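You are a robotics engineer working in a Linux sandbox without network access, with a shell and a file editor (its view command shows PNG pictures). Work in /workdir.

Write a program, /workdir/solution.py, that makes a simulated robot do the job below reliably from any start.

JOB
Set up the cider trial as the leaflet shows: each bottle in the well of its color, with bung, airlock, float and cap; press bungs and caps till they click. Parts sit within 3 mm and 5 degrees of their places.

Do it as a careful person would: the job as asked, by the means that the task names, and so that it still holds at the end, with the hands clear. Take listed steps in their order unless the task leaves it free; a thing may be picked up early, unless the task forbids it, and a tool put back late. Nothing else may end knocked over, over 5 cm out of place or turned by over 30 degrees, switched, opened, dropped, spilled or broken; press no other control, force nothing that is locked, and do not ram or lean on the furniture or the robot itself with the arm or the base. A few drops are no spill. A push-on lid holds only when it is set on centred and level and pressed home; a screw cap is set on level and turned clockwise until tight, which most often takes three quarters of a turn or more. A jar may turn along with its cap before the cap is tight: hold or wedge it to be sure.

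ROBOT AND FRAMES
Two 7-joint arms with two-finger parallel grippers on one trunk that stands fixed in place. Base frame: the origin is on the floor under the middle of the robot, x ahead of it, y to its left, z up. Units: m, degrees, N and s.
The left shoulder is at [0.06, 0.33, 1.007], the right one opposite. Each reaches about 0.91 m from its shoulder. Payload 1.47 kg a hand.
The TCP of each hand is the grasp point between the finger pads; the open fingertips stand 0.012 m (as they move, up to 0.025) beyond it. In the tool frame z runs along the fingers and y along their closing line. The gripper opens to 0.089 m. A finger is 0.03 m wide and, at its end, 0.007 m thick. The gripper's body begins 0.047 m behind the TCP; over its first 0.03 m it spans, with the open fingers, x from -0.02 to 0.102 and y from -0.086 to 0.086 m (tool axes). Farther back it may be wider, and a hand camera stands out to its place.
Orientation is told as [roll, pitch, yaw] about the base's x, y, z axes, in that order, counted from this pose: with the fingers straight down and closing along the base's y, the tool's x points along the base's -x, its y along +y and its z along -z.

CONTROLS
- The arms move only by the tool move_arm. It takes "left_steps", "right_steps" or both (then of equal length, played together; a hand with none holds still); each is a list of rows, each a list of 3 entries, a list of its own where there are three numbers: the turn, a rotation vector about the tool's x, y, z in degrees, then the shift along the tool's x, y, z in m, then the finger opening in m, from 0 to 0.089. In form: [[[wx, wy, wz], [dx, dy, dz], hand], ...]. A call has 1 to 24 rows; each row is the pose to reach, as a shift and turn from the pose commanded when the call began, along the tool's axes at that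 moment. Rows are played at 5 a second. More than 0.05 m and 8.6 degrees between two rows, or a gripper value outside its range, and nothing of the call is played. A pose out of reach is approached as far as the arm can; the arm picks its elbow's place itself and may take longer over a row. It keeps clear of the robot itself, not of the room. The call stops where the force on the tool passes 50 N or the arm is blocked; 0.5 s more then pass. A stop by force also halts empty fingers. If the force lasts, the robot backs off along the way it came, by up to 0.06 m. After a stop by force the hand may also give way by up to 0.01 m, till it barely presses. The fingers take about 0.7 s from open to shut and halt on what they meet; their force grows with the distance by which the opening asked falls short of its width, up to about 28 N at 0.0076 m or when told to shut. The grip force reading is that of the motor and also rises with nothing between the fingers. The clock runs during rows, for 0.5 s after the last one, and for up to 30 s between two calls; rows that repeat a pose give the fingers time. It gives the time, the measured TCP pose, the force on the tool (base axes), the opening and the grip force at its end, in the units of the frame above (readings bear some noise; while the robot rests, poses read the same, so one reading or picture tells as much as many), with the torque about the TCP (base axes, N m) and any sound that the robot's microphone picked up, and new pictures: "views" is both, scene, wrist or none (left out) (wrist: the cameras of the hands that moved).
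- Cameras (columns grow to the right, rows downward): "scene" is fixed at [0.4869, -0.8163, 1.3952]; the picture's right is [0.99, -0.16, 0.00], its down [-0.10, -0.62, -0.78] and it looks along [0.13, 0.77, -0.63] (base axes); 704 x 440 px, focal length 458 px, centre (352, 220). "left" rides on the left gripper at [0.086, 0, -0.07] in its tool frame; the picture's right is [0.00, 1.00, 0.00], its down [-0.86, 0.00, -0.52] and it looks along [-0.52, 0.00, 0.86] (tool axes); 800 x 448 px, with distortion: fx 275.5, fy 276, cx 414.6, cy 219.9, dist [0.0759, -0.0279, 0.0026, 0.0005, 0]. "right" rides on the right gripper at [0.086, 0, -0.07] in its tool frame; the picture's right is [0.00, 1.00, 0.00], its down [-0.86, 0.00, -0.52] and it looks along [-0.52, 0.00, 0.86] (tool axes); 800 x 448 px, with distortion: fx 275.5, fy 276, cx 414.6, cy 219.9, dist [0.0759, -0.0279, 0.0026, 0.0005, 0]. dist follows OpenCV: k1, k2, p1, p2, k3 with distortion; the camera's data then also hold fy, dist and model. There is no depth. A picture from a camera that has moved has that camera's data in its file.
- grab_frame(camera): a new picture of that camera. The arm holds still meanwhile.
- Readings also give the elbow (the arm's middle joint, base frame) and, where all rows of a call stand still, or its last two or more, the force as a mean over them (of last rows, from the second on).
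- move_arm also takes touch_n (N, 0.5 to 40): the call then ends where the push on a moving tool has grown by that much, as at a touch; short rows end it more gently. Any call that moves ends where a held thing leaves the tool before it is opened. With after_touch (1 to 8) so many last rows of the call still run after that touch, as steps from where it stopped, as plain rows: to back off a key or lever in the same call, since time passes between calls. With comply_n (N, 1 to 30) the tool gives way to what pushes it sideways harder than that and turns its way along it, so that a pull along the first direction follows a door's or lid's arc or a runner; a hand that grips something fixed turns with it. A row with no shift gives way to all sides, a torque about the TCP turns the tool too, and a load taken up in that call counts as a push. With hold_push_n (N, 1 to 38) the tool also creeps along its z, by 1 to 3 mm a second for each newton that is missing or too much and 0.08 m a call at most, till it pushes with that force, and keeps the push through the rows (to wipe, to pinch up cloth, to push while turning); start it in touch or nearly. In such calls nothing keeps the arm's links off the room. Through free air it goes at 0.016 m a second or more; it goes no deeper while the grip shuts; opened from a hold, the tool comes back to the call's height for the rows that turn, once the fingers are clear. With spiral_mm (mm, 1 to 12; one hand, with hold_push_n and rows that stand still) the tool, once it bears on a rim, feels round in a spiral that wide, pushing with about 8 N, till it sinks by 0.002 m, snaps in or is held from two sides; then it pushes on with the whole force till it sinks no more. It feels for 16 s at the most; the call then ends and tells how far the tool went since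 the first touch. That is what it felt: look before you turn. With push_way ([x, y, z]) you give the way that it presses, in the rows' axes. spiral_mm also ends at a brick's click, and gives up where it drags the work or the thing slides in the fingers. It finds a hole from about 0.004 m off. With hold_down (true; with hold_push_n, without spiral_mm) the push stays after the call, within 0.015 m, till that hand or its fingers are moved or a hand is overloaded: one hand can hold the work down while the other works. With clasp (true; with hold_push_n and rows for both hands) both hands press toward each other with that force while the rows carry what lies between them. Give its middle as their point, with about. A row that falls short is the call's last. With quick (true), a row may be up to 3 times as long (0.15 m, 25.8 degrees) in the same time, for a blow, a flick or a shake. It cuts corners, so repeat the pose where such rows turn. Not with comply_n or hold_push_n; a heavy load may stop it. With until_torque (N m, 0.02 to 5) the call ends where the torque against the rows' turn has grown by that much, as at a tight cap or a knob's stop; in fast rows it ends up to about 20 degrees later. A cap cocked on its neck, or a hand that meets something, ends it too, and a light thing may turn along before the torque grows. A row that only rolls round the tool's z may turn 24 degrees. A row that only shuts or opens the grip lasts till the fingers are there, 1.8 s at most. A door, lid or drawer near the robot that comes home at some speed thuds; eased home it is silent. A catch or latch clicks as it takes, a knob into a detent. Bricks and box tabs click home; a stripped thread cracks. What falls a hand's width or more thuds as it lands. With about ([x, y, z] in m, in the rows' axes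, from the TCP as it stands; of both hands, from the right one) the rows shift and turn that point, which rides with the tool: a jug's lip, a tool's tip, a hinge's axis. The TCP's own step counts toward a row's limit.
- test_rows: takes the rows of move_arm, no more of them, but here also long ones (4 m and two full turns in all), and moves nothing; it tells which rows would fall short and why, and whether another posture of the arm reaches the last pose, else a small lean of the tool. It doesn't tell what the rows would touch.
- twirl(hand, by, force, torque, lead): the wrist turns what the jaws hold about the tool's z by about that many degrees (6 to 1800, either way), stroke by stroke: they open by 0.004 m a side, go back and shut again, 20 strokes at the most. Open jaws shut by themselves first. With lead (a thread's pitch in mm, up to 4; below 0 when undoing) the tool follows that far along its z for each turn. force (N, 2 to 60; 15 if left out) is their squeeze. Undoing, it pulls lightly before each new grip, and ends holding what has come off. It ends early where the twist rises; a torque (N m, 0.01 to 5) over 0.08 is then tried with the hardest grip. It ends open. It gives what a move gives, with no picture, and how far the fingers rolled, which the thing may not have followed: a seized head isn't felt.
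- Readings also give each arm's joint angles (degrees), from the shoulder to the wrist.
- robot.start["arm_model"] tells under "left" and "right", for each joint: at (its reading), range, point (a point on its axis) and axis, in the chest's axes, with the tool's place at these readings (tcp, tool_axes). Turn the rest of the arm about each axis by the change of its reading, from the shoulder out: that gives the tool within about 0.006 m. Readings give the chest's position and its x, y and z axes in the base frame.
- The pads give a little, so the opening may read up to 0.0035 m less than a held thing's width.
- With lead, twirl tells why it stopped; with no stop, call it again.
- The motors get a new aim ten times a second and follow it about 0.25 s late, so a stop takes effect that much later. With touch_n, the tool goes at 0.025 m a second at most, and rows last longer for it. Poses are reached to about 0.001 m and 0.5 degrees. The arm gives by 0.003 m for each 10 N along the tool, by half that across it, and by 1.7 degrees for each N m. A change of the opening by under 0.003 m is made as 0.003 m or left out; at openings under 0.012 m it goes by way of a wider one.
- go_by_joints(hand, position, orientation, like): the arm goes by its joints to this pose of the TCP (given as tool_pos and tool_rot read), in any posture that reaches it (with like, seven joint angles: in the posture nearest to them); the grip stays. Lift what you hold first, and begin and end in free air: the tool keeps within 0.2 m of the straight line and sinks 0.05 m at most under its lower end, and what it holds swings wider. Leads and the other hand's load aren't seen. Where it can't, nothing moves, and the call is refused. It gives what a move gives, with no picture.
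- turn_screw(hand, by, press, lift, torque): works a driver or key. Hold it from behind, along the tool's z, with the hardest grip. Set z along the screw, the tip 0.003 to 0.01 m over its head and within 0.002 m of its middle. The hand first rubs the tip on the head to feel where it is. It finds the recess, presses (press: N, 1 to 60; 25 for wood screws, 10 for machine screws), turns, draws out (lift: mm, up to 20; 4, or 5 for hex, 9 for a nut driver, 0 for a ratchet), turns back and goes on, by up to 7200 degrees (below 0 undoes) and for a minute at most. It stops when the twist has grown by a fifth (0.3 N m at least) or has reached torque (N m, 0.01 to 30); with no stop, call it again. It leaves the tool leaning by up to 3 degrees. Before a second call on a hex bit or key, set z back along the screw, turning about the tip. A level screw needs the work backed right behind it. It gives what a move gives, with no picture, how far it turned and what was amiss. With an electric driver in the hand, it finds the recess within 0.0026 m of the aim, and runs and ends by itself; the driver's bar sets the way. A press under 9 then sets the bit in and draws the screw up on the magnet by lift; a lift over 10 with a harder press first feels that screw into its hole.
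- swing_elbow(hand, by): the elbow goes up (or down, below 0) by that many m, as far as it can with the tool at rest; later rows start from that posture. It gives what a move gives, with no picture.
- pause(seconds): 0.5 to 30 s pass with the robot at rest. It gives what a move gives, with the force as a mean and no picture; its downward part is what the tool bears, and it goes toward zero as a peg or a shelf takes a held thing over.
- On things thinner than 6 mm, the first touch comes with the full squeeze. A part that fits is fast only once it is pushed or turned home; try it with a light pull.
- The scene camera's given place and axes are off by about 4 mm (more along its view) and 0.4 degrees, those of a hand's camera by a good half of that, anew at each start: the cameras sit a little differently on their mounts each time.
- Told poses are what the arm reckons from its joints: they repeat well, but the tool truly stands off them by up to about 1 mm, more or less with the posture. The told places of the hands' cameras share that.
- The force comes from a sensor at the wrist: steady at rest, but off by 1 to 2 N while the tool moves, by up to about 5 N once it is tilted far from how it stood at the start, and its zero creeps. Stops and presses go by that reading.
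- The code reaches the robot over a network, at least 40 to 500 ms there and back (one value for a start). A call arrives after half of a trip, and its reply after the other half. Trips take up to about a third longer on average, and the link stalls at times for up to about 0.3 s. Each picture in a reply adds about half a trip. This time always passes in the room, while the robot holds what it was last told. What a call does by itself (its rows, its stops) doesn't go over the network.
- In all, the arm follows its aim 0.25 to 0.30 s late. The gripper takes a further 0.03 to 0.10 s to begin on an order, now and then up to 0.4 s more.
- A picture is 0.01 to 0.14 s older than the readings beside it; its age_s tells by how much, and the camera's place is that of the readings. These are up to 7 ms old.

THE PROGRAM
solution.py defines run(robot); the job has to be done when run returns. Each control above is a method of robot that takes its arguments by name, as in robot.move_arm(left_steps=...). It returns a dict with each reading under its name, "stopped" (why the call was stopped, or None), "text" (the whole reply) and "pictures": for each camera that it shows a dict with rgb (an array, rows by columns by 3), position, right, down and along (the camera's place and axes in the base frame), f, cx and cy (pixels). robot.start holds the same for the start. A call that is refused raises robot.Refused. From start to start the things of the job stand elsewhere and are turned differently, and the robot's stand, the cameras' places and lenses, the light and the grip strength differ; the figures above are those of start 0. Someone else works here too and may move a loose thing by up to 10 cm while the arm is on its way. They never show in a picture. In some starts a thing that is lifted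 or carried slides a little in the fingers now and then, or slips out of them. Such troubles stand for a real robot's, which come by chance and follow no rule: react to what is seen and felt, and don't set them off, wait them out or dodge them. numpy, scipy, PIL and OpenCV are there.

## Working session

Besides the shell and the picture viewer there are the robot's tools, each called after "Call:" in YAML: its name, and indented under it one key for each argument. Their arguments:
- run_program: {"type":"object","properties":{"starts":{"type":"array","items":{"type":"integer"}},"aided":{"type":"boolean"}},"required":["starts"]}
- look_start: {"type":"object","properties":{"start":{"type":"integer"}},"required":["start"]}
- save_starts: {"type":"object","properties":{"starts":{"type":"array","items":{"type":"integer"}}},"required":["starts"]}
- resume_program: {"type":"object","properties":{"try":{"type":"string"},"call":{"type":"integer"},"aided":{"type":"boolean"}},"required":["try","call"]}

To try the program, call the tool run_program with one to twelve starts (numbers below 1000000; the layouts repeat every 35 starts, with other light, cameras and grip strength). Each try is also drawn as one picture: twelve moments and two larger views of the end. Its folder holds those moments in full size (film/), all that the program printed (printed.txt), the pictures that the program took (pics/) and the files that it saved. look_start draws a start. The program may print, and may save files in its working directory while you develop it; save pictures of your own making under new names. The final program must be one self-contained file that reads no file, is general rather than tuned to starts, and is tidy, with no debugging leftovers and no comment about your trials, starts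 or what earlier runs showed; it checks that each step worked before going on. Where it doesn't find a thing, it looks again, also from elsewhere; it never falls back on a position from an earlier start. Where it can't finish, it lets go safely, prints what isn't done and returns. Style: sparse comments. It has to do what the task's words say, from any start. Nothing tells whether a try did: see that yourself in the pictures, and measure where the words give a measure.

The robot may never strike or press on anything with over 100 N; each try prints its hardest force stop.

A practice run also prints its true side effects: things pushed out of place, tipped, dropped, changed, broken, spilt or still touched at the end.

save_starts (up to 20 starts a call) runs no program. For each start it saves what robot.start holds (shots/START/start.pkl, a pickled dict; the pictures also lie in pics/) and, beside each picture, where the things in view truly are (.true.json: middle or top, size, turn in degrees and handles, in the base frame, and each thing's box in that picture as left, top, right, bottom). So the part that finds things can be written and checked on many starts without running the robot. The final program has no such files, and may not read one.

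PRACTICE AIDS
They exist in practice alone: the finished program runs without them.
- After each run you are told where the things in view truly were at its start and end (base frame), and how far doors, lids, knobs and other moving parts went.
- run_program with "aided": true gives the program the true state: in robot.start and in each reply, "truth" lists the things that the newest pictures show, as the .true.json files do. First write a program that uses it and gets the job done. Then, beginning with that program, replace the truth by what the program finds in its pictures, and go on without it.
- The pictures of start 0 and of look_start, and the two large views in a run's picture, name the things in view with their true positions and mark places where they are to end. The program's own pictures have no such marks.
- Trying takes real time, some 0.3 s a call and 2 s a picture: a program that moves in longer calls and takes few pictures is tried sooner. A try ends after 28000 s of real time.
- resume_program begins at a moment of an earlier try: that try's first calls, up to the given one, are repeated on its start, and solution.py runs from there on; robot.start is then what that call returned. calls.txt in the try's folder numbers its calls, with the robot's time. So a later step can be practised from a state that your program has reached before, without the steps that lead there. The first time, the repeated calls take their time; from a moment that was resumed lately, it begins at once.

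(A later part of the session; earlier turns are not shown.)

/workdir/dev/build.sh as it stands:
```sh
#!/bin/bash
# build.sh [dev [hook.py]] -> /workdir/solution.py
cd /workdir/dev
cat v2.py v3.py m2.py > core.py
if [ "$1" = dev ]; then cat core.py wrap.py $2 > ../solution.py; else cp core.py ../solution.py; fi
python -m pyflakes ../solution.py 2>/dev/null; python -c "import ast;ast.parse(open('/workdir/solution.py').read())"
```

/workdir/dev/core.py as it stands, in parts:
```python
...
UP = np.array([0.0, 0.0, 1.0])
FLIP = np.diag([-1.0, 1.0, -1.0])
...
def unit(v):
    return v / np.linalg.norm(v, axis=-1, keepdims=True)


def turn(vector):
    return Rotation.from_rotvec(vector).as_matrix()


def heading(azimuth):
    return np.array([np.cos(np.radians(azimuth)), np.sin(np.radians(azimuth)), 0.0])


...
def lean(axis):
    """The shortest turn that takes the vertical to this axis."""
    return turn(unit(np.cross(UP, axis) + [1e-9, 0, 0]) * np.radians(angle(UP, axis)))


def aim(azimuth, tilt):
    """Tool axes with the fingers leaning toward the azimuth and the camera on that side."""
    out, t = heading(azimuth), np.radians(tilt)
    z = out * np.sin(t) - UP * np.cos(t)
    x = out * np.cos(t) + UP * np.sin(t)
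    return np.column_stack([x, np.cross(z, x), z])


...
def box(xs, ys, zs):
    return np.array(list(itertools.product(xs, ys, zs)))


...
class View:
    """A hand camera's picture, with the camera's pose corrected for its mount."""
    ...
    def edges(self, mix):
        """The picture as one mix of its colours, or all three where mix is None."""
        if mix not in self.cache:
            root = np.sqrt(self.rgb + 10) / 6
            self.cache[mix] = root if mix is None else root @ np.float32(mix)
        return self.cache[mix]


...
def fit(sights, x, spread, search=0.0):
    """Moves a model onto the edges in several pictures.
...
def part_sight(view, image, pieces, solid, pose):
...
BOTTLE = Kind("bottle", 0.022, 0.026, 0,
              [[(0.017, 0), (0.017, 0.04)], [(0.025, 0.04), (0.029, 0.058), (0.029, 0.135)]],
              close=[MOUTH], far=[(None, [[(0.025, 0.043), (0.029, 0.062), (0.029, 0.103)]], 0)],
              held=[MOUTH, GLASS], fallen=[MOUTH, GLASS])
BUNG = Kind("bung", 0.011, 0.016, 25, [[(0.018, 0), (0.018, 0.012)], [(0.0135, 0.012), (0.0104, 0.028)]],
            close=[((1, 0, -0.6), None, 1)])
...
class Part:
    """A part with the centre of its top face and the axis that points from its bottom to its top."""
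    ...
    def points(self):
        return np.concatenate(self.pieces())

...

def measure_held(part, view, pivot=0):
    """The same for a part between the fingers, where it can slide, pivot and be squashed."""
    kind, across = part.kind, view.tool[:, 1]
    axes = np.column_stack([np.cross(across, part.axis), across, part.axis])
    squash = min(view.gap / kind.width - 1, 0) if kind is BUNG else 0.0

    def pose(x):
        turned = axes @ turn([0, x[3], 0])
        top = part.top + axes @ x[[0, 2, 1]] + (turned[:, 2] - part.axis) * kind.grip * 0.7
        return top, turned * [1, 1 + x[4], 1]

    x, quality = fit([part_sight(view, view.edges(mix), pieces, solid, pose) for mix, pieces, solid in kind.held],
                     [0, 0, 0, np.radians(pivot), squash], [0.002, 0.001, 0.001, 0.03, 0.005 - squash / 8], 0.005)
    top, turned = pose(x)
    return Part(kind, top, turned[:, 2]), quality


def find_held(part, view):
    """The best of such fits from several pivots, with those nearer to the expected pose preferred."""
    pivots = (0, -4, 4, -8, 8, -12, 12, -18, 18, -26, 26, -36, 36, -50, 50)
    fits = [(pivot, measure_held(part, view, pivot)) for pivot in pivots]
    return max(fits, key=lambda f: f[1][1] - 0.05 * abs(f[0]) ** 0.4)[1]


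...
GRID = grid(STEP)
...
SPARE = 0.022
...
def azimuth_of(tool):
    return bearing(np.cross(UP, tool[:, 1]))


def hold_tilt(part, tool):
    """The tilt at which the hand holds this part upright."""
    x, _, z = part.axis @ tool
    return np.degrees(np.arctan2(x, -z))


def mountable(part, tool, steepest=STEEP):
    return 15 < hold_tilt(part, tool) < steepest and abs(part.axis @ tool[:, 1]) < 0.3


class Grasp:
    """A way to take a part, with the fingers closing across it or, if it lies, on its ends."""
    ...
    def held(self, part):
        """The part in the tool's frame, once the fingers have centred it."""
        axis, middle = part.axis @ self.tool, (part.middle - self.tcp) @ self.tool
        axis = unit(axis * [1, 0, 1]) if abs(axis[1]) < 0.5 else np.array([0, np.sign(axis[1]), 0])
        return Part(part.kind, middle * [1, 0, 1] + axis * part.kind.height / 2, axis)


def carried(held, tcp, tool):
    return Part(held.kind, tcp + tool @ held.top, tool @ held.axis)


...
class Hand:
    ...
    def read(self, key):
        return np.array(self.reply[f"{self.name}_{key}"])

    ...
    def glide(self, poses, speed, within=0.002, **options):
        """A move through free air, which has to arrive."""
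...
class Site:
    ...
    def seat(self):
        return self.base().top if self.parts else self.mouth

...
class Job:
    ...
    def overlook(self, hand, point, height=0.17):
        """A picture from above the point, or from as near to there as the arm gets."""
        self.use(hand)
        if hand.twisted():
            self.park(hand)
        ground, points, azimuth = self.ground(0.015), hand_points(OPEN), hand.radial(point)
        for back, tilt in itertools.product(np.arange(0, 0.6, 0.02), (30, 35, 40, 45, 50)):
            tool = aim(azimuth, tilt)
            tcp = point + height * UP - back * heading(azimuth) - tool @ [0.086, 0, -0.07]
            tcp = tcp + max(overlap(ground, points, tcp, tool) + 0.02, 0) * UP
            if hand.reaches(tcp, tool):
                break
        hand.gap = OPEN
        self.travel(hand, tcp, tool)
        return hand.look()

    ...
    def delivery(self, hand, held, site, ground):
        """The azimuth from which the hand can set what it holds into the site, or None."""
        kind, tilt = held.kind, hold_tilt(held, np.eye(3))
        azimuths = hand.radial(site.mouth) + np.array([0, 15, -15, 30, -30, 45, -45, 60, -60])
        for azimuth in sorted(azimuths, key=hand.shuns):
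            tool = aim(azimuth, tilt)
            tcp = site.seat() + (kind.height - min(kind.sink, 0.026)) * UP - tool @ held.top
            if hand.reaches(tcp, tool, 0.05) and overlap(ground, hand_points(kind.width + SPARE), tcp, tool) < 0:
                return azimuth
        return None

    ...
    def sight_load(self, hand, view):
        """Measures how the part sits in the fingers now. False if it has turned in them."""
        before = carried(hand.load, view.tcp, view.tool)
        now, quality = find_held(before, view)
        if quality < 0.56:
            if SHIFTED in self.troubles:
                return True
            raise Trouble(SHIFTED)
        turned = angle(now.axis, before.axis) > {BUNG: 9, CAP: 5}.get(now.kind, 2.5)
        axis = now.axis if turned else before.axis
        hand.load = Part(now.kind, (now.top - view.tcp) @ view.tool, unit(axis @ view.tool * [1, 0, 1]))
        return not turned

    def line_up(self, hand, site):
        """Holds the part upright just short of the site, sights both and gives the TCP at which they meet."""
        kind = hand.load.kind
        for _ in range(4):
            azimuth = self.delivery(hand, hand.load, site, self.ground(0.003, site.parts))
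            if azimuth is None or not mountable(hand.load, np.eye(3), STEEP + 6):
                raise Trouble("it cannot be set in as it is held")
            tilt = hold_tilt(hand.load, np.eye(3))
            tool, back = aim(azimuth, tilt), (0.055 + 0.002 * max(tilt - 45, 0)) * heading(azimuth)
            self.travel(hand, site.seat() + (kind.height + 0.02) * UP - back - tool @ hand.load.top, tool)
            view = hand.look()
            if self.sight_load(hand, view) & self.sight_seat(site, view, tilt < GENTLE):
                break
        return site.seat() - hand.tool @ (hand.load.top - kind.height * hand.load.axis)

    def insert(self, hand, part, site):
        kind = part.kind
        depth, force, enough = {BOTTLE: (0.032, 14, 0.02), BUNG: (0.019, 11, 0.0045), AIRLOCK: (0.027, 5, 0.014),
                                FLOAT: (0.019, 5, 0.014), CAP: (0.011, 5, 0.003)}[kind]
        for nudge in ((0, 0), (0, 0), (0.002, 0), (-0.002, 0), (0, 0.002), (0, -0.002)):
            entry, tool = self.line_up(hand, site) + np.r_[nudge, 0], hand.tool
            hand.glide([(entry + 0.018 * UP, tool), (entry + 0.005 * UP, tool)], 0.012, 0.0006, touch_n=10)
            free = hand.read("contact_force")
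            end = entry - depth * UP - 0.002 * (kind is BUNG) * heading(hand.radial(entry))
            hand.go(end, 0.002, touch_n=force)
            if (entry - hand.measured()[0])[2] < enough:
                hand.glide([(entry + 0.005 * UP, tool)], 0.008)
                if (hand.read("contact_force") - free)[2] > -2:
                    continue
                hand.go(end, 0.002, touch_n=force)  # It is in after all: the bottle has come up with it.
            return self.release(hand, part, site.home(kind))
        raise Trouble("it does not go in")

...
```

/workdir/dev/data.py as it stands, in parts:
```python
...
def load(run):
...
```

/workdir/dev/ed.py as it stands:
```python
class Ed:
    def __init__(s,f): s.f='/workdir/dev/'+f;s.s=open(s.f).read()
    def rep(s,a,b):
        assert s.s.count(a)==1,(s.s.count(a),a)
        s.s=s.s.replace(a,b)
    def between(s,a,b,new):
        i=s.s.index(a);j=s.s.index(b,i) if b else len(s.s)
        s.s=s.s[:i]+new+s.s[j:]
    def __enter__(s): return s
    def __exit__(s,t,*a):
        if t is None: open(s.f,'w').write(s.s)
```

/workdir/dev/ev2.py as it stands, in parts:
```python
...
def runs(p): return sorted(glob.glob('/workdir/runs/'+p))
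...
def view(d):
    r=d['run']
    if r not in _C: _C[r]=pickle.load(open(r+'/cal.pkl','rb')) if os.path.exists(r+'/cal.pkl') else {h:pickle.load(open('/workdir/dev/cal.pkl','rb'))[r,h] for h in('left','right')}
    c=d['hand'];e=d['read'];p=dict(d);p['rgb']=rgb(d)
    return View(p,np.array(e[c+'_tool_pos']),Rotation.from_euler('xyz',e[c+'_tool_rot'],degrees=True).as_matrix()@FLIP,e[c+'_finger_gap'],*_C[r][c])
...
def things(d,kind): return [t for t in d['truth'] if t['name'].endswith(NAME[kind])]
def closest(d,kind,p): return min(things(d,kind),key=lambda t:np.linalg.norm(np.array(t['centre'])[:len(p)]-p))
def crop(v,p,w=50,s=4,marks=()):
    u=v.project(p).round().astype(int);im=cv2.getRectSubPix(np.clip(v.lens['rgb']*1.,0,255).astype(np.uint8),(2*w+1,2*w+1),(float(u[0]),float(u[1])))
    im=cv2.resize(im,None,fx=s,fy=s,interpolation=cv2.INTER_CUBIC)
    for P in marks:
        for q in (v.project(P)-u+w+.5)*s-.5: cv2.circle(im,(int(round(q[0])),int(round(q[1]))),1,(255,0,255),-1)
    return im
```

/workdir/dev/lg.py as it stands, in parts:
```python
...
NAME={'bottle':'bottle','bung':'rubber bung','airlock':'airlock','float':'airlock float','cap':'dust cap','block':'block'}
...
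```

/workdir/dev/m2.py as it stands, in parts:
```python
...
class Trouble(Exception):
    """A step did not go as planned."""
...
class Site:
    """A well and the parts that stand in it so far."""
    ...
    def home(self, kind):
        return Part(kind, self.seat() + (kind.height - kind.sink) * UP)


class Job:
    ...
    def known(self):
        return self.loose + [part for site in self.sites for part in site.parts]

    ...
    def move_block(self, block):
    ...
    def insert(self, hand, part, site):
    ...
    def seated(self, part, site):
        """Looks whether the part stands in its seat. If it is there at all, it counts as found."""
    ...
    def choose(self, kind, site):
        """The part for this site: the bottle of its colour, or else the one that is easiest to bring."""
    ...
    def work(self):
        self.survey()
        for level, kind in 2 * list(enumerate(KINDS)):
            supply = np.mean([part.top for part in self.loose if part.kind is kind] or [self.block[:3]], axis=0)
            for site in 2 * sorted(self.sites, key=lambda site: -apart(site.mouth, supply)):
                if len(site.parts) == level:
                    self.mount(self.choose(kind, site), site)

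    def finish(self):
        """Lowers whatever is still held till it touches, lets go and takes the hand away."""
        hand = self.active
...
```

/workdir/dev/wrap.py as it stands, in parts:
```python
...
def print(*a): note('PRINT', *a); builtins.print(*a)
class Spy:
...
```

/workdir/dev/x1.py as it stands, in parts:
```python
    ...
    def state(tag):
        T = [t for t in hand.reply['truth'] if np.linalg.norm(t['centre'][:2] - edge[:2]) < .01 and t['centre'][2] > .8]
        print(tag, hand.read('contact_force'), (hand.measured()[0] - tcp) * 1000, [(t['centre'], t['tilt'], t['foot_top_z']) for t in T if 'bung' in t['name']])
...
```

```bash
cd /workdir/dev; cat > t44.py <<'EOF'
from lg import *
import os
for r in sorted(glob.glob('/workdir/runs/0*')):
    if not os.path.exists(r+'/log.pkl') or not os.path.exists(r+'/out.txt'): continue
    try: G=pickle.load(open(r+'/log.pkl','rb'))
    except Exception: continue
    G=[e for e in G if isinstance(e,dict)]
    for i,e in enumerate(G):
        if 'time_s' not in e or 'left_tool_pos' not in e: continue
        tag=e.get('tag','')
        if 'left the tool' in (e.get('stopped') or ''):
            j=i
            while j>0 and (G[j-1].get('tag')==tag or 'left_tool_pos' not in G[j-1]): j-=1
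            b=G[j-1]
            h=max(('left','right'),key=lambda h:np.linalg.norm(np.array(e[h+'_tool_pos'])-b[h+'_tool_pos']))
            d=np.array(e[h+'_tool_pos'])-b[h+'_tool_pos'];s=''
            if e.get('truth') and 'bottle' in tag:
                s=[(t['centre'],t['tilt']) for t in (G[i+1].get('truth') or []) if 'bottle' in t['name'] and np.linalg.norm(np.array(t['centre'][:2])-e[h+'_tool_pos'][:2])<.07]
            print(r[-12:],tag,'dt %.1f'%(e['time_s']-b['time_s']),'d %.0f dz %.0f'%(1000*np.linalg.norm(d[:2]),1000*d[2]),s)
    for e in G:
        tag=e.get('tag','')
        if tag=='insert bottle' and e.get('truth') and e.get('call')=='grab_frame' and 'left_tool_pos' in e:
            h=list(e['pics'])[0];p=np.array(e[h+'_tool_pos']);t=min((t for t in e['truth'] if 'bottle' in t['name']),key=lambda t:np.linalg.norm(p-t['centre']))
            R=Rotation.from_euler('xyz',e[h+'_tool_rot'],degrees=True).as_matrix()@FLIP
            if t['tilt']>=2: print('    ',r[-12:],e['time_s'],'bottle tilt',t['tilt'],'fwd %.0f side %.0f'%(1000*(t['centre']-p)@heading(azimuth_of(R)),1000*(t['centre']-p)@R[:,1]))
EOF
./build.sh; python t44.py; cat lg.py; cat x1.py; cat t28.py
```

```text
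/018_start19 float lift dt 3.0 d 1 dz 114 
s/018_start9 bung lift dt 2.4 d 0 dz 30 
/021_start22 insert float dt 3.2 d 101 dz 130 
/023_start11 insert bottle dt 2.0 d 47 dz 44 [([0.665, 0.339, 0.815], 0)]
s/023_start2 insert bung dt 5.1 d 5 dz 15 
s/023_start4 recover bung dt 0.6 d 2 dz 2 
s/023_start7 insert bottle dt 2.2 d 65 dz 39 [([0.668, 0.301, 0.815], 0)]
/024_start24 insert bottle dt 2.2 d 46 dz 41 [([0.763, 0.338, 0.815], 0)]
/025_start26 insert bottle dt 2.1 d 42 dz 42 [([0.76, 0.336, 0.815], 0)]
/025_start32 insert float dt 1.7 d 33 dz 38 
/026_start38 insert cap dt 3.1 d 92 dz 36 
027_start101 insert cap dt 2.9 d 91 dz 38 
027_start103 insert bottle dt 2.0 d 56 dz 40 
027_start111 insert bottle dt 2.3 d 53 dz 34 
030_start116 insert float dt 2.3 d 54 dz 39 
033_start134 insert bung dt 2.6 d 58 dz 11 
import pickle,sys,numpy as np,glob
from core import *
np.set_printoptions(suppress=True,precision=4,linewidth=220)
def L(run): return pickle.load(open(glob.glob('/workdir/runs/'+run)[0]+'/log.pkl','rb'))
NAME={'bottle':'bottle','bung':'rubber bung','airlock':'airlock','float':'airlock float','cap':'dust cap','block':'block'}
def show(run,a,b,h,kind=None):
    G=L(run);sh=np.array([.06,.33 if h=='left' else -.33,1.007])
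    for i in range(a,b):
        e=G[i]
        if 'time_s' not in e: continue
        p=np.array(e[h+'_tool_pos']);R=Rotation.from_euler('xyz',e[h+'_tool_rot'],degrees=True).as_matrix()@FLIP
        x,y,z=(p-sh)@R-[0,0,.247];s=''
        if kind and e['truth']:
            T=[t for t in e['truth'] if t['name'].endswith(NAME[kind])]
            if T: t=min(T,key=lambda t:np.linalg.norm(p-t['centre']));s='%s %d'%(t['centre'],t['tilt'])
        print(i,e['time_s'],p,'az%.0f t%.0f'%(azimuth_of(R),np.degrees(np.arctan2(R[2,0],-R[2,2]))),'sl%.0f'%(1000*(.6488-np.hypot(z,np.hypot(x,y)-.076))),'F',np.round(e[h+'_contact_force'],1),'g',e[h+'_finger_gap'],np.int32(e[h+'_joint angles']),s,(e['stopped'] or '')[10:50],[k for k in e if 'short' in k or 'reach' in k] or '')
if __name__=='__main__': show(sys.argv[1],int(sys.argv[2]),int(sys.argv[3]),*sys.argv[4:])


def run(robot):
    np.set_printoptions(suppress=True, precision=4)
    hand = Hand(robot, "left"); hand.gap = 0.0
    tcp, tool = hand.tcp.copy(), hand.tool.copy()
    edge = tcp + tool @ PRESSING_EDGE
    out = heading(hand.radial(tcp))
    def state(tag):
        T = [t for t in hand.reply['truth'] if np.linalg.norm(t['centre'][:2] - edge[:2]) < .01 and t['centre'][2] > .8]
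        print(tag, hand.read('contact_force'), (hand.measured()[0] - tcp) * 1000, [(t['centre'], t['tilt'], t['foot_top_z']) for t in T if 'bung' in t['name']])
    hand.go(tcp); hand.reply = robot.grab_frame(camera='scene') | {k: v for k, v in hand.reply.items() if k != 'truth'}
    state('start')
    hand.clicked = True
    for ahead in (0.0, 0.007, 0.012, -0.012, 0.012):
        hand.glide([(tcp + ahead * out, tool)], 0.01)
        hand.glide([(tcp + ahead * out - (edge[2] - 0.898) * UP, tool)], 0.01)
        hand.go(hand.tcp - 0.016 * UP, 0.0015, touch_n=20); state('down %.3f' % ahead)
        hand.glide([(tcp + ahead * out, tool)], 0.01); state('up')
from ev2 import *
import re,sys
def cases():
    for r in runs('02[2345]*'):
        D={round(d['read']['time_s'],1):d for d in load(r) if d['tag'].startswith('insert')}
        for l in open(r+'/out.txt'):
            m=re.match(r'\s*([\d.]+)\s+=(?:measure|find)_held \((\w+)\[(.*?)\](?:\[(.*?)\])? ([\d.]+)\)',l)
            if m:
                t=float(m[1]);k=min(D,key=lambda x:abs(x-t));d=D[k]
                if abs(k-t)>.6 or not d['truth'] or not things(d,m[2]): continue
                ax=unit(np.array(m[4].split(),float)) if m[4] else UP
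                yield r,t,d,Part(KD[m[2]],np.array(m[3].split(),float),ax),float(m[5])
def pivoted(p,view,by):
    ax=turn(view.tool[:,1]*np.radians(by))@p.axis
    return Part(p.kind,p.top+(ax-p.axis)*p.kind.grip/2,ax)
if __name__=='__main__':
  for r,t,d,p,q in cases():
    v=view(d);T=closest(d,p.kind.name,p.middle)
    p=Part(p.kind,p.top,unit(p.axis-v.tool[:,1]*(p.axis@v.tool[:,1])))
    if q>.8 and abs(T['tilt']-angle(p.axis,UP))<3: continue
    F=[measure_held(pivoted(p,v,by),v) for by in (0,-5,5,-10,10,-15,15,-20,20,-30,30,-40,40,-55,55)]
    b=max(F,key=lambda f:f[1])
    print(r[-11:],t,p.kind.name,'h%.0f'%hold_tilt(Part(p.kind,p.top),v.tool),'true %d'%T['tilt'],'| was %.0f q%.2f e%.1f'%(angle(p.axis,UP),q,1000*np.linalg.norm(p.middle-T['centre'])),'| now %.0f q%.2f e%.1f'%(angle(b[0].axis,UP),b[1],1000*np.linalg.norm(b[0].middle-T['centre'])))
```

```bash
cd /workdir/runs; ls; ls 032_start134 034_start134; sed -n 55,90p 032_start134/calls.txt | cut -c1-260; cat 032_start134/printed.txt
```

```text
002_start1
004_start0
005_start0
006_start0
007_start3
008_start3
009_start3
010_start27
011_start3
012_start3
013_start3
014_start3
015_start3
016_start22
017_start1
017_start2
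017_start4
017_start5
017_start6
017_start7
018_start10
018_start11
018_start12
018_start13
018_start14
018_start15
018_start16
018_start17
018_start18
018_start19
018_start8
018_start9
019_start0
020_start0
021_start22
021_start3
022_start1
022_start22
022_start3
022_start5
023_start11
023_start13
023_start15
023_start2
023_start4
023_start6
023_start7
023_start9
024_start20
024_start21
024_start23
024_start24
025_start25
025_start26
025_start28
025_start29
025_start30
025_start31
025_start32
025_start33
025_start34
025_start35
026_start36
026_start37
026_start38
026_start39
026_start40
026_start41
026_start42
026_start66
027_start100
027_start101
027_start102
027_start103
027_start104
027_start105
027_start106
027_start107
027_start108
027_start109
027_start110
027_start111
028_start39
029_start39
030_start112
030_start113
030_start114
030_start115
030_start116
030_start117
030_start118
030_start119
031_start120
031_start121
031_start122
031_start123
031_start124
031_start125
031_start126
031_start127
031_start128
031_start129
031_start130
031_start131
032_start123456
032_start132
032_start133
032_start134
032_start18427
032_start250819
032_start40771
032_start431992
032_start5310
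032_start608114
032_start77203
032_start905377
033_start134
033_start905377
034_start134
032_start134:
calls.txt
film
film.png
pics
printed.txt
solution.py

034_start134:
calls.txt
film
film.png
pics
printed.txt
solution.py
state.pkl
55 138.4 s move_arm
56 140.7 s move_arm
57 142.6 s move_arm
58 143.0 s grab_frame
59 145.1 s move_arm
60 145.4 s grab_frame
61 151.5 s move_arm
62 152.8 s move_arm
63 153.1 s grab_frame
64 155.2 s move_arm
65 155.6 s grab_frame
66 158.4 s move_arm
67 158.7 s grab_frame
68 160.8 s move_arm
69 166.5 s move_arm
70 170.9 s move_arm
71 171.3 s grab_frame
72 174.0 s move_arm
73 174.4 s grab_frame
74 178.8 s move_arm
75 181.4 s move_arm
76 182.9 s move_arm
77 185.5 s move_arm
78 185.9 s grab_frame
79 190.3 s move_arm
80 191.7 s move_arm
81 193.2 s move_arm
82 196.1 s move_arm
83 197.6 s move_arm
84 200.0 s move_arm
85 201.9 s move_arm
86 203.3 s move_arm
87 205.5 s move_arm
88 205.8 s grab_frame
89 207.9 s move_arm
90 208.2 s grab_frame
The bottle: it was not found.
The bottle: it was not found.
The bottle: it was not found.
The bottle: it was not found.
The bottle: it was not found.
The bottle: it was not found.
The bottle: it was not found.
The bottle: it was not found.
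Not done in well 3: bottle, bung, airlock, float, cap.
```

View /workdir/runs/032_start134/film.png

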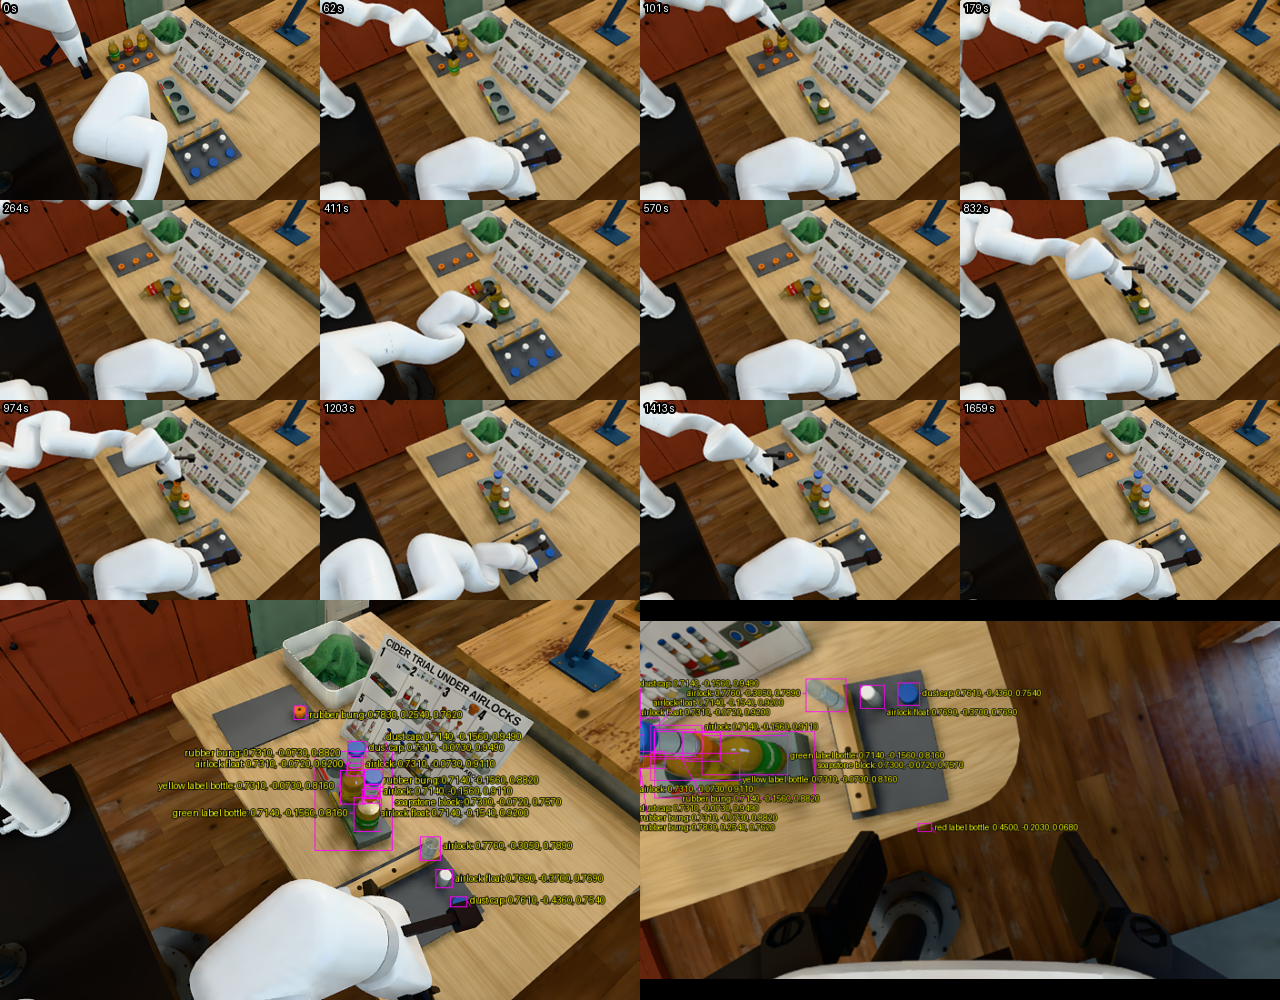

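```bash
cd /workdir/dev; ls ../runs/032_start134/pics | head -40; python - <<'EOF'
import pickle,numpy as np
S=pickle.load(open('/workdir/runs/034_start134/state.pkl','rb'))
print(type(S), [type(s) for s in S] if isinstance(S,(list,tuple)) else list(S))
EOF
cat ../runs/034_start134/solution.py | tail -20
```

```text
000_left.json
000_left.png
000_right.json
000_right.png
000_scene.json
000_scene.png
007_right.json
007_right.png
009_right.json
009_right.png
012_right.json
012_right.png
017_left.json
017_left.png
020_left.json
020_left.png
022_left.json
022_left.png
025_left.json
025_left.png
027_left.json
027_left.png
030_left.json
030_left.png
039_left.json
039_left.png
050_left.json
050_left.png
052_left.json
052_left.png
057_left.json
057_left.png
060_left.json
060_left.png
062_left.json
062_left.png
069_left.json
069_left.png
076_left.json
076_left.png
<class 'tuple'> [<class 'dict'>, <class 'dict'>]
import pickle
def run(robot):
    r = robot.grab_frame(camera="left")
    s = robot.start
    print(s["left_tool_pos"], s["left_tool_rot"], s["left_finger_gap"], s["left_contact_force"], s["left_torque"])
    print([(t["centre"], t["tilt"], t["foot_top_z"]) for t in r["truth"] if "bottle" in t["name"]])
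    pickle.dump((dict(s), dict(r)), open("state.pkl", "wb"))
```

```bash
cd /workdir/dev; cp v2.py v2_031.py; cp v3.py v3_031.py; cp m2.py m2_031.py; python - <<'EOF'
from ed import Ed
with Ed('v2.py') as e:
    e.rep('''def measure_held(part, view, pivot=0):
    """The same for a part between the fingers, where it can slide, pivot and be squashed."""
    kind, across = part.kind, view.tool[:, 1]
    axes = np.column_stack([np.cross(across, part.axis), across, part.axis])
    squash = min(view.gap / kind.width - 1, 0) if kind is BUNG else 0.0

    def pose(x):
        turned = axes @ turn([0, x[3], 0])
        top = part.top + axes @ x[[0, 2, 1]] + (turned[:, 2] - part.axis) * kind.grip * 0.7
        return top, turned * [1, 1 + x[4], 1]

    x, quality = fit([part_sight(view, view.edges(mix), pieces, solid, pose) for mix, pieces, solid in kind.held],
                     [0, 0, 0, np.radians(pivot), squash], [0.002, 0.001, 0.001, 0.03, 0.005 - squash / 8], 0.005)
''','''def measure_held(part, view, pivot=0, roll=0):
    """The same for a part between the fingers, where it can slide, pivot and be squashed; a bottle can also roll."""
    kind, ahead = part.kind, unit(np.cross(view.tool[:, 1], part.axis))
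    axes = np.column_stack([ahead, np.cross(part.axis, ahead), part.axis])
    squash = min(view.gap / kind.width - 1, 0) if kind is BUNG else 0.0

    def pose(x):
        turned = axes @ turn([x[5] * (kind is BOTTLE), x[3], 0])
        top = part.top + axes @ x[[0, 2, 1]] + (turned[:, 2] - part.axis) * kind.grip * 0.7
        return top, turned * [1, 1 + x[4], 1]

    x, quality = fit([part_sight(view, view.edges(mix), pieces, solid, pose) for mix, pieces, solid in kind.held],
                     [0, 0, 0, np.radians(pivot), squash, np.radians(roll)],
                     [0.002, 0.001, 0.001, 0.03, 0.005 - squash / 8, 0.02], 0.005)
''')
    e.rep('''    fits = [(pivot, measure_held(part, view, pivot)) for pivot in pivots]
    return max(fits, key=lambda f: f[1][1] - 0.05 * abs(f[0]) ** 0.4)[1]
''','''    rolls = (0, -4, 4, -8, 8) if part.kind is BOTTLE else (0,)
    fits = [(np.hypot(*turns), measure_held(part, view, *turns)) for turns in itertools.product(pivots, rolls)]
    return max(fits, key=lambda f: f[1][1] - 0.05 * f[0] ** 0.4)[1]
''')
EOF
cat v2.py v3.py m2.py > core.py
cat > t45.py <<'EOF'
from ev2 import *
import re,sys,time
from multiprocessing import Pool
def cases():
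    for r in runs('02[2-9]*')+runs('03[03]*'):
        if not os.path.exists(r+'/out.txt'): continue
        D={round(d['read']['time_s'],1):d for d in load(r) if d['tag'].startswith('insert bottle')}
        if not D: continue
        for l in open(r+'/out.txt'):
            m=re.match(r'\s*([\d.]+)\s+=(?:measure|find)_held \((bottle)\[(.*?)\](?:\[(.*?)\])? ([\d.]+)\)',l)
            if m:
                t=float(m[1]);k=min(D,key=lambda x:abs(x-t));d=D[k]
                if abs(k-t)>.6: continue
                ax=unit(np.array(m[4].split(),float)) if m[4] else UP
                yield r,t,d,Part(BOTTLE,np.array(m[3].split(),float),ax),float(m[5])
def one(c):
    r,t,d,top,ax,q=c;v=view(d);p=Part(BOTTLE,top)
    t0=time.process_time();n,qq=find_held(p,v);dt=time.process_time()-t0
    f=heading(azimuth_of(v.tool))
    tr=closest(d,'bottle',p.middle)['tilt'] if d['truth'] and things(d,'bottle') else -1
    return r[-11:],t,q,qq,np.degrees(ax@f),np.degrees(n.axis@f),np.degrees(n.axis@np.cross(UP,f)),1000*np.linalg.norm(n.top-top),tr,dt
if __name__=='__main__':
    C=[(r,t,d,p.top,p.axis,q) for r,t,d,p,q in cases()]
    with Pool(8) as P: R=P.map(one,C)
    A=np.array([r[2:] for r in R]);print(len(A));print('q0 q1 piv0 piv1 roll dtop true dt');print(A.mean(0));print(A.std(0));print(np.abs(A).max(0))
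    for r in R:
        if np.hypot(r[5],r[6])>1.8 or r[3]<.6: print(r[0],r[1],np.round(r[2:],2))
EOF
nproc; time python t45.py
cat > t46.py <<'EOF'
from ev2 import *
s,r=pickle.load(open('/workdir/runs/034_start134/state.pkl','rb'))
mount,gains=pickle.load(open('/workdir/runs/033_start134/cal.pkl','rb'))['left']
tcp=np.array(s['left_tool_pos']);tool=Rotation.from_euler('xyz',s['left_tool_rot'],degrees=True).as_matrix()@FLIP
v=View(r['pictures']['left'],tcp,tool,s['left_finger_gap'],mount,gains)
T=min((t for t in r['truth'] if 'bottle' in t['name']),key=lambda t:np.linalg.norm(tcp-t['centre']));print(T)
g=Grasp(Part(BOTTLE,np.array([.7,0,.9])),0,30,SPARE);h=g.held(Part(BOTTLE,np.array([.7,0,.9])))
b=carried(h,tcp,tool);n,q=find_held(b,v);f=heading(azimuth_of(tool))
print(b.top,n.top,n.middle,q,np.degrees(n.axis@f),np.degrees(n.axis@np.cross(UP,f)))
cv2.imwrite('/tmp/a.png',crop(v,n.middle,110,3,[n.points()])[...,::-1])
EOF
python t46.py
```

```text
2
168
q0 q1 piv0 piv1 roll dtop true dt
[ 0.937  0.944 -0.045 -0.252 -0.114  0.246 -0.101  1.471]
[0.037 0.035 0.251 0.331 0.294 0.19  0.563 0.053]
[1.    1.    1.28  1.258 0.919 1.098 1.    1.589]
{'name': 'red label bottle', 'centre': [0.699, 0.039, 0.85], 'size': [0.058, 0.058, 0.135], 'yaw': -122.0, 'tilt': 5, 'foot_top_z': [0.779, 0.92]}
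[0.697 0.034 0.931] [0.701 0.032 0.925] [0.7   0.038 0.858] 0.6674442887306213 2.6101834447268075 -5.0062666192701135
real	2m10.834s
user	4m13.143s
sys	0m0.758s
```

View /tmp/a.png

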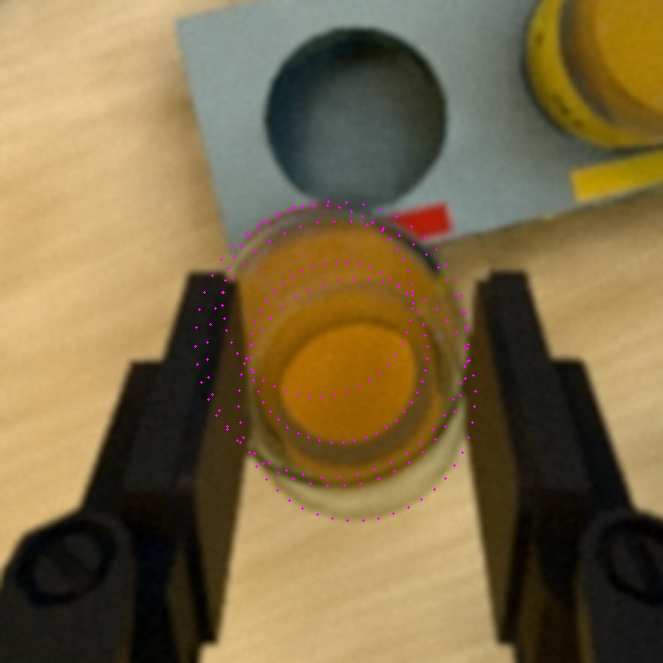

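```bash
cd /workdir/dev; cat > t47.py <<'EOF'
from lg import *
import os
for r in sorted(glob.glob('/workdir/runs/02[1-6]*')+glob.glob('/workdir/runs/030*')):
    if not os.path.exists(r+'/log.pkl'): continue
    G=pickle.load(open(r+'/log.pkl','rb'));ref=None
    for e in G:
        tag=e.get('tag','')
        if not (e.get('truth') and e.get('call')=='grab_frame' and 'left_tool_pos' in e and tag.split()[:1] in (['pick'],['insert'])): continue
        k=tag.split()[1];h=list(e['pics'])[0];p=np.array(e[h+'_tool_pos']);T=[t for t in e['truth'] if t['name'].endswith(NAME[k])]
        if not T: continue
        t=min(T,key=lambda t:np.linalg.norm(p-t['centre']))
        R=Rotation.from_euler('xyz',e[h+'_tool_rot'],degrees=True).as_matrix()@FLIP
        loc=(t['centre']-p)@R
        if tag.startswith('pick'): ref=(k,loc,UP@R,t['tilt'])
        elif ref and ref[0]==k:
            d=1000*(loc-ref[1])
            if np.linalg.norm(d)>2.4 and ref[3]<3: print(r[-12:],e['time_s'],k,'down %.0f fwd %.0f side %.0f'%(-d@ref[2],d@np.cross([0,1,0],ref[2]),d[1]),'tilt',t['tilt'],'gap',e[h+'_finger_gap'])
            ref=None
EOF
python t47.py
```

```text
(no output)
```

```bash
cd /workdir/dev; sed -i "s/if not (e.get('truth') and e.get('call')=='grab_frame' and 'left_tool_pos' in e and/if not (e.get('truth') and e.get('call')=='grab_frame' and/; s/^    for e in G:/    rd=None\n    for e in G:\n        if 'left_tool_pos' in e: rd=e/; s/e\[h+'_tool/rd[h+'_tool/g; s/e\[h+'_finger/rd[h+'_finger/g" t47.py; python t47.py; sed -i "s/and 'left_tool_pos' in e:$/:/" t44.py; python - <<'EOF'
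import pickle
G=pickle.load(open('/workdir/runs/030_start112/log.pkl','rb'))
print([list(e) for e in G if e['call']=='grab_frame'][0])
EOF
```

```text
['stopped', 'taken', 'truth', 'call', 'tag', 'pics']Traceback (most recent call last):
  File "/workdir/dev/t47.py", line 19, in <module>
    if np.linalg.norm(d)>2.4 and ref[3]<3: print(r[-12:],e['time_s'],k,'down %.0f fwd %.0f side %.0f'%(-d@ref[2],d@np.cross([0,1,0],ref[2]),d[1]),'tilt',t['tilt'],'gap',rd[h+'_finger_gap'])
                                                         ~^^^^^^^^^^
KeyError: 'time_s'
```

```bash
cd /workdir/dev; sed -i "s/e\['time_s'\]/rd['time_s']/" t47.py; python t47.py
```

```text
/021_start22 354.1 bottle down 3 fwd 2 side -0 tilt 0 gap 0.0339
s/023_start9 2140.1 airlock down -1 fwd 3 side 0 tilt 9 gap 0.032
s/023_start9 2534.9 airlock down -1 fwd 3 side -0 tilt 9 gap 0.0324
/025_start28 529.7 float down -3 fwd 2 side 0 tilt 2 gap 0.0253
/026_start40 812.7 airlock down 3 fwd 0 side 1 tilt 1 gap 0.0327
```

```bash
cd /workdir/dev; python - <<'EOF'
from ed import Ed
with Ed('v2.py') as e:
    e.rep('''def measure_held(part, view, pivot=0, roll=0):''','''def measure_held(part, view, pivot, roll, slide):''')
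    e.rep('''[0, 0, 0, np.radians(pivot), squash, np.radians(roll)],''','''[0, -slide / 1000, 0, np.radians(pivot), squash, np.radians(roll)],''')
    e.rep('''    """The best of such fits from several pivots, with those nearer to the expected pose preferred."""''','''    """The best of such fits from several guesses, with those nearer to the expected pose preferred."""''')
    e.rep('''    rolls = (0, -4, 4, -8, 8) if part.kind is BOTTLE else (0,)
    fits = [(np.hypot(*turns), measure_held(part, view, *turns)) for turns in itertools.product(pivots, rolls)]
    return max(fits, key=lambda f: f[1][1] - 0.05 * f[0] ** 0.4)[1]
''','''    guesses = box(pivots, (0, -4, 4, -8, 8), (0, 5, 10, 15)) if part.kind is BOTTLE else box(pivots, [0], [0])
    best, found = -1, None
    for guess in sorted(guesses, key=np.linalg.norm):
        penalty = 0.05 * np.linalg.norm(guess) ** 0.4
        if best < 1 - penalty:
            pose, quality = measure_held(part, view, *guess)
            if quality - penalty > best:
                best, found = quality - penalty, (pose, quality)
    return found
''')
EOF
cat v2.py v3.py m2.py > core.py; cat >> t46.py <<'EOF'
F=[(g,measure_held(b,v,*g)) for g in box((0,-4,4),(0,-4,4,-8,8),(0,5,10,15))]
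for g,(n,q) in sorted(F,key=lambda f:-f[1][1])[:12]: print(g,n.top,n.middle,'%.2f %.1f %.1f'%(q,np.degrees(n.axis@f),np.degrees(n.axis@np.cross(UP,f))))
EOF
time python t46.py
```

```text
{'name': 'red label bottle', 'centre': [0.699, 0.039, 0.85], 'size': [0.058, 0.058, 0.135], 'yaw': -122.0, 'tilt': 5, 'foot_top_z': [0.779, 0.92]}
[0.697 0.034 0.931] [0.697 0.033 0.916] [0.699 0.04  0.849] 0.9586777091026306 0.9912322274097044 -5.814765260024228
[ 0 -8 10] [0.697 0.033 0.916] [0.699 0.04  0.849] 0.96 1.0 -5.8
[ 0 -8  5] [0.698 0.033 0.919] [0.7   0.039 0.852] 0.93 1.2 -5.8
[ 0 -4 10] [0.698 0.033 0.917] [0.699 0.039 0.85 ] 0.91 0.7 -5.2
[ 0 -4 15] [0.698 0.033 0.918] [0.699 0.039 0.85 ] 0.91 0.7 -5.2
[ 0 -8 15] [0.697 0.033 0.914] [0.699 0.04  0.847] 0.91 0.9 -5.9
[ 0 -4  5] [0.698 0.033 0.919] [0.7   0.039 0.852] 0.90 0.8 -5.2
[-4 -4 10] [0.698 0.033 0.916] [0.696 0.039 0.849] 0.89 3.0 -4.3
[-4 -4 15] [0.697 0.033 0.915] [0.696 0.039 0.848] 0.83 3.1 -4.2
[ 4 -8  5] [0.698 0.033 0.919] [0.702 0.039 0.852] 0.83 -0.8 -6.3
[ 4 -8 10] [0.697 0.033 0.917] [0.7   0.039 0.85 ] 0.82 -0.3 -6.0
[-4 -4  5] [0.698 0.033 0.919] [0.697 0.039 0.852] 0.81 3.2 -4.2
[-4 -8 10] [0.697 0.033 0.916] [0.696 0.042 0.849] 0.77 3.6 -6.3
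real	0m3.966s
user	0m4.103s
sys	0m0.064s
```

```bash
cd /workdir/dev; python - <<'EOF'
from ed import Ed
with Ed('m2.py') as e:
    e.rep('''def mountable(part''','''def holding(held, azimuth):
    """The tool axes in which the held part stands upright."""
    tool = aim(azimuth, hold_tilt(held, np.eye(3)))
    return lean(tool @ held.axis).T @ tool


def mountable(part''')
    e.rep('''        kind, tilt = held.kind, hold_tilt(held, np.eye(3))
        azimuths''','''        kind = held.kind
        azimuths''')
    e.rep('''            tool = aim(azimuth, tilt)
            tcp = site.seat()''','''            tool = holding(held, azimuth)
            tcp = site.seat()''')
    e.rep('''        axis = now.axis if turned else before.axis
        hand.load = Part(now.kind, (now.top - view.tcp) @ view.tool, unit(axis @ view.tool * [1, 0, 1]))''','''        axis = (now.axis if turned else before.axis) @ view.tool * [1, now.kind is BOTTLE, 1]
        hand.load = Part(now.kind, (now.top - view.tcp) @ view.tool, unit(axis))''')
    e.rep('''tool, back = aim(azimuth, tilt), (0.055''','''tool, back = holding(hand.load, azimuth), (0.055''')
    e.rep('''            entry, tool = self.line_up(hand, site) + np.r_[nudge, 0], hand.tool
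            hand.glide([(entry + 0.018 * UP, tool), (entry + 0.005 * UP, tool)], 0.012, 0.0006, touch_n=10)
            free = hand.read("contact_force")
''','''            entry, tool = self.line_up(hand, site) + np.r_[nudge, 0], hand.tool
            free = hand.read("contact_force")
            hand.glide([(entry + 0.018 * UP, tool), (entry + 0.005 * UP, tool)], 0.012, 0.0006, touch_n=10)
''')
    e.rep('''                if (hand.read("contact_force") - free)[2] > -2:''','''                if kind is not BUNG or (hand.read("contact_force") - free)[2] > -2:''')
EOF
cat v2.py v3.py m2.py > core.py
cat > t48.py <<'EOF'
from lg import *
import os
H=[];F=[]
for r in sorted(glob.glob('/workdir/runs/02[4-7]*')+glob.glob('/workdir/runs/030*')):
    if not os.path.exists(r+'/log.pkl'): continue
    G=[e for e in pickle.load(open(r+'/log.pkl','rb')) if 'left_tool_pos' in e];cur=[];o=[]
    for i,e in enumerate(G):
        if e['tag']=='insert bottle': cur.append(e) if cur else cur.extend([G[i-1],e])
        elif cur:
            h=min(('left','right'),key=lambda h:cur[0][h+'_finger_gap']);P=np.array([c[h+'_tool_pos'] for c in cur]);o.append(int(1000*(P[:,2].max()-P[0,2])));cur=[]
    print(r[-12:],o,end=' | ');H+=o
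print(np.histogram(H,[0,50,70,100,130,200]))
EOF
python t48.py; cat t25.py | head -60
```

```text
/024_start20 [48, 47, 49] | /024_start21 [46, 48, 45] | /024_start23 [46, 48, 47] | /024_start24 [48, 41, 46, 47] | /025_start25 [48, 47, 47] | /025_start26 [49, 41, 45, 48] | /025_start28 [46, 47, 47] | /025_start29 [48, 48, 47] | /025_start30 [48, 46, 46] | /025_start31 [46, 45, 45] | /025_start32 [45, 48, 47] | /025_start33 [45, 48, 45] | /025_start34 [42, 46, 46] | /025_start35 [56, 50, 48] | /026_start36 [45, 46, 45] | /026_start37 [47, 45, 45] | /026_start38 [49, 47, 48] | /026_start39 [48, 47, 46] | /026_start40 [46, 46, 48] | /026_start41 [45, 47, 47] | /026_start42 [46, 48, 47] | /026_start66 [46, 48, 46] | 027_start100 [46, 47, 45] | 027_start101 [43, 45, 46] | 027_start102 [46, 48, 48] | 027_start103 [39, 48, 47, 44] | 027_start104 [45, 46, 48] | 027_start105 [55, 46, 47] | 027_start106 [47, 47, 46] | 027_start107 [46, 48, 46] | 027_start108 [44, 47, 48] | 027_start109 [47, 45, 46] | 027_start110 [44, 46, 45] | 027_start111 [43, 46, 34, 48] | 030_start112 [47, 46, 45] | 030_start113 [47, 47, 47] | 030_start114 [48, 46, 48] | 030_start115 [45, 47, 47] | 030_start116 [53, 48, 48] | 030_start117 [49, 47, 49] | 030_start118 [48, 47, 46] | 030_start119 [47, 49, 48] | (array([126,   4,   0,   0,   0]), array([  0,  50,  70, 100, 130, 200]))
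from t18 import *
import sys,time,collections
from multiprocessing import Pool
def trial(a):
    r,lv,k=a;rng=np.random.default_rng(k*7+lv);J=fresh(r,lv);kind=KINDS[lv];site=J.sites[rng.integers(3)]
    part=[p for p in J.loose if p.kind is kind][rng.integers(3)];J.loose.remove(part);g=J.ground()
    while 1:
        place=part.top+rng.uniform(0,.9)*(site.mouth-part.top)+rng.normal(0,.04,3);floor=g[cells(place)]
        mode=rng.choice({1:'LLLI',2:'L',3:'LLLI',4:'IIUL'}[lv].replace('',' ').split());ax={'L':heading(rng.uniform(0,360)),'I':-UP,'U':UP}[mode]
        p=resting(kind,place,ax,floor);P=p.points()
        if floor<J.table+.01 and place[0]>.53 and (g[cells(P)]-P[:,2]).max()<.0005: break
    part.move(p);J.loose.append(part);t0=time.time();log=[]
    for n in range(5):
        try: h,gr,stop=J.plan(part,site)
        except Trouble: return kind.name,mode,'nohand%d'%n,time.time()-t0,r[-7:],p.middle,p.axis,log
        log.append('%s%d'%(h.name[0],gr.tilt))
        if not stop: return kind.name,mode,n,time.time()-t0,r[-7:],p.middle,p.axis,log
        ax=stop[1]@gr.held(part).axis;part.move(resting(kind,stop[0],ax,stop[0][2]));log.append('%s%.0f'%(stop[0][:2],angle(ax,UP)))
    return kind.name,mode,'loop',time.time()-t0,r[-7:],p.middle,p.axis,log
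if __name__=='__main__':
    RR=runs('023*')+runs('022*')
    for r in RR: fresh(r,0)
    jobs=[(RR[k%len(RR)],lv,k) for lv in(1,2,3,4) for k in range(int(sys.argv[1]))]
    with Pool(2) as P: out=P.map(trial,jobs,1)
    C=collections.defaultdict(collections.Counter)
    for o in out: C[o[0],str(o[1])][o[2]]+=1
    for k,c in C.items(): print(k,dict(c))
    print('max time',max(o[3] for o in out))
    for o in [o for o in out if isinstance(o[2],str)][:14]: print(*o[:3],*o[4:7],*o[7])
```

```bash
cd /workdir/dev; python - <<'EOF'
from ed import Ed
with Ed('m2.py') as e:
    e.rep('''                    self.mount(self.choose(kind, site), site)
''','''                    self.mount(self.choose(kind, site), site)
            if sum(part.kind is BOTTLE for part in self.known()) < 3:
                raise Trouble("a bottle is lost and may lie in the way")
''')
import pickle
m,g=pickle.load(open('/workdir/runs/033_start134/cal.pkl','rb'))['left']
open('x2.py','w').write('''

def run(robot):
    spy = Spy(robot); job = Job(spy); hand = job.hands[0]
    hand.mount, hand.gains = np.array(%s), np.array(%s)
    T = robot.grab_frame(camera='scene')['truth']
    b = [t for t in T if 'block' in t['name']][0]
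    job.fixed[:] = 0.74
    job.block = np.array([*b['centre'][:2], 0.775, np.radians(b['yaw'] + 90 * (b['size'][0] < b['size'][1]))])
    job.sites = [Site(np.zeros(2), None) for _ in range(3)]; job.move_block(job.block)
    job.floors = [(GRID[..., 0] > .6) & (GRID[..., 0] < .8) & (abs(GRID[..., 1] - .1) < .1), GRID[..., 0] < 0]
    site = max(job.sites, key=lambda s: s.mouth[1])
    for s in job.sites:
        if s is not site: s.parts.append(s.home(BOTTLE))
    p = Part(BOTTLE, np.array([.7, 0, .9])); hand.load = Grasp(p, 0, 30, SPARE).held(p)
    hand.gap, hand.width = 0.0, float(hand.read('finger_gap'))
    try:
        job.insert(hand, p, site)
        print('seated', job.seated(p, site))
    except Trouble as e: print('trouble', e)
    builtins.print(open('out.txt').read())
''' % (m.round(5).tolist(), g.round(4).tolist()))
EOF
./build.sh dev x2.py
```

```text
(no output)
```

Call:
resume_program:
  try: "032_start134"
  call: 70
  aided: true

```text
start 134: the program ran to its end; ended at 199 s after 15 calls; force stops 0; side effects: none; picture: runs/035_start134/film.png
truly, at the start (base frame, m): soapstone block middle [0.73, -0.072, 0.757], turned -101.0 degrees; red label bottle middle [0.7, 0.355, 0.815], turned -94.0 degrees; airlock middle [0.597, -0.284, 0.789], turned -97.0 degrees; airlock float middle [0.59, -0.349, 0.769], turned -97.0 degrees; yellow label bottle middle [0.79, 0.349, 0.815], turned -94.0 degrees; airlock middle [0.687, -0.295, 0.789], turned -97.0 degrees; airlock float middle [0.679, -0.359, 0.769], turned -97.0 degrees; green label bottle middle [0.61, 0.362, 0.815], turned -94.0 degrees; airlock middle [0.776, -0.305, 0.789], turned -97.0 degrees; airlock float middle [0.769, -0.37, 0.769], turned -97.0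 degrees; rubber bung middle [0.603, 0.267, 0.762], turned -94.0 degrees; dust cap middle [0.582, -0.414, 0.754], turned -97.0 degrees; rubber bung middle [0.693, 0.261, 0.762], turned -94.0 degrees; dust cap middle [0.671, -0.425, 0.754], turned -97.0 degrees; rubber bung middle [0.783, 0.254, 0.762], turned -94.0 degrees; dust cap middle [0.761, -0.436, 0.754], turned -97.0 degrees
truly, at the end (base frame, m): soapstone block middle [0.73, -0.072, 0.757], turned -101.0 degrees; red label bottle middle [0.746, 0.011, 0.816], turned -122.0 degrees; airlock middle [0.597, -0.284, 0.789], turned -97.0 degrees; airlock float middle [0.59, -0.349, 0.769], turned -97.0 degrees; yellow label bottle middle [0.73, -0.072, 0.816], turned -127.0 degrees; airlock middle [0.687, -0.295, 0.789], turned -97.0 degrees; airlock float middle [0.679, -0.359, 0.769], turned -97.0 degrees; green label bottle middle [0.714, -0.156, 0.816], turned -135.0 degrees; airlock middle [0.776, -0.305, 0.789], turned -97.0 degrees; airlock float middle [0.769, -0.37, 0.769], turned -97.0 degrees; rubber bung middle [0.603, 0.267, 0.762], turned -94.0 degrees; dust cap middle [0.582, -0.414, 0.754], turned -97.0 degrees; rubber bung middle [0.693, 0.26, 0.762], turned -95.0 degrees; dust cap middle [0.671, -0.425, 0.754], turned -97.0 degrees; rubber bung middle [0.783, 0.254, 0.762], turned -94.0 degrees; dust cap middle [0.761, -0.436, 0.754], turned -97.0 degrees
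seated True
   0.0 >insert #0  left bottle[0.7 0.  0.9] site[0.746 0.011]
 172.9   =find_held (bottle[0.6979 0.0342 0.9186][-0.03 -0.1   0.99] 0.951)
 177.3   =find_held (bottle[0.6967 0.0339 0.9289] 0.967)
 189.8     release at [0.7442 0.0144 0.904 ] F [-2.1  0.   5.7] part z 0.8850
 194.4 >seated #10  bottle[0.7464 0.011  0.8835] site[0.746 0.011]
 198.7   =measure (bottle[0.7465 0.0107 0.884 ] 1.000)
 198.7  =seated True
 198.7 PRINT seated True
```

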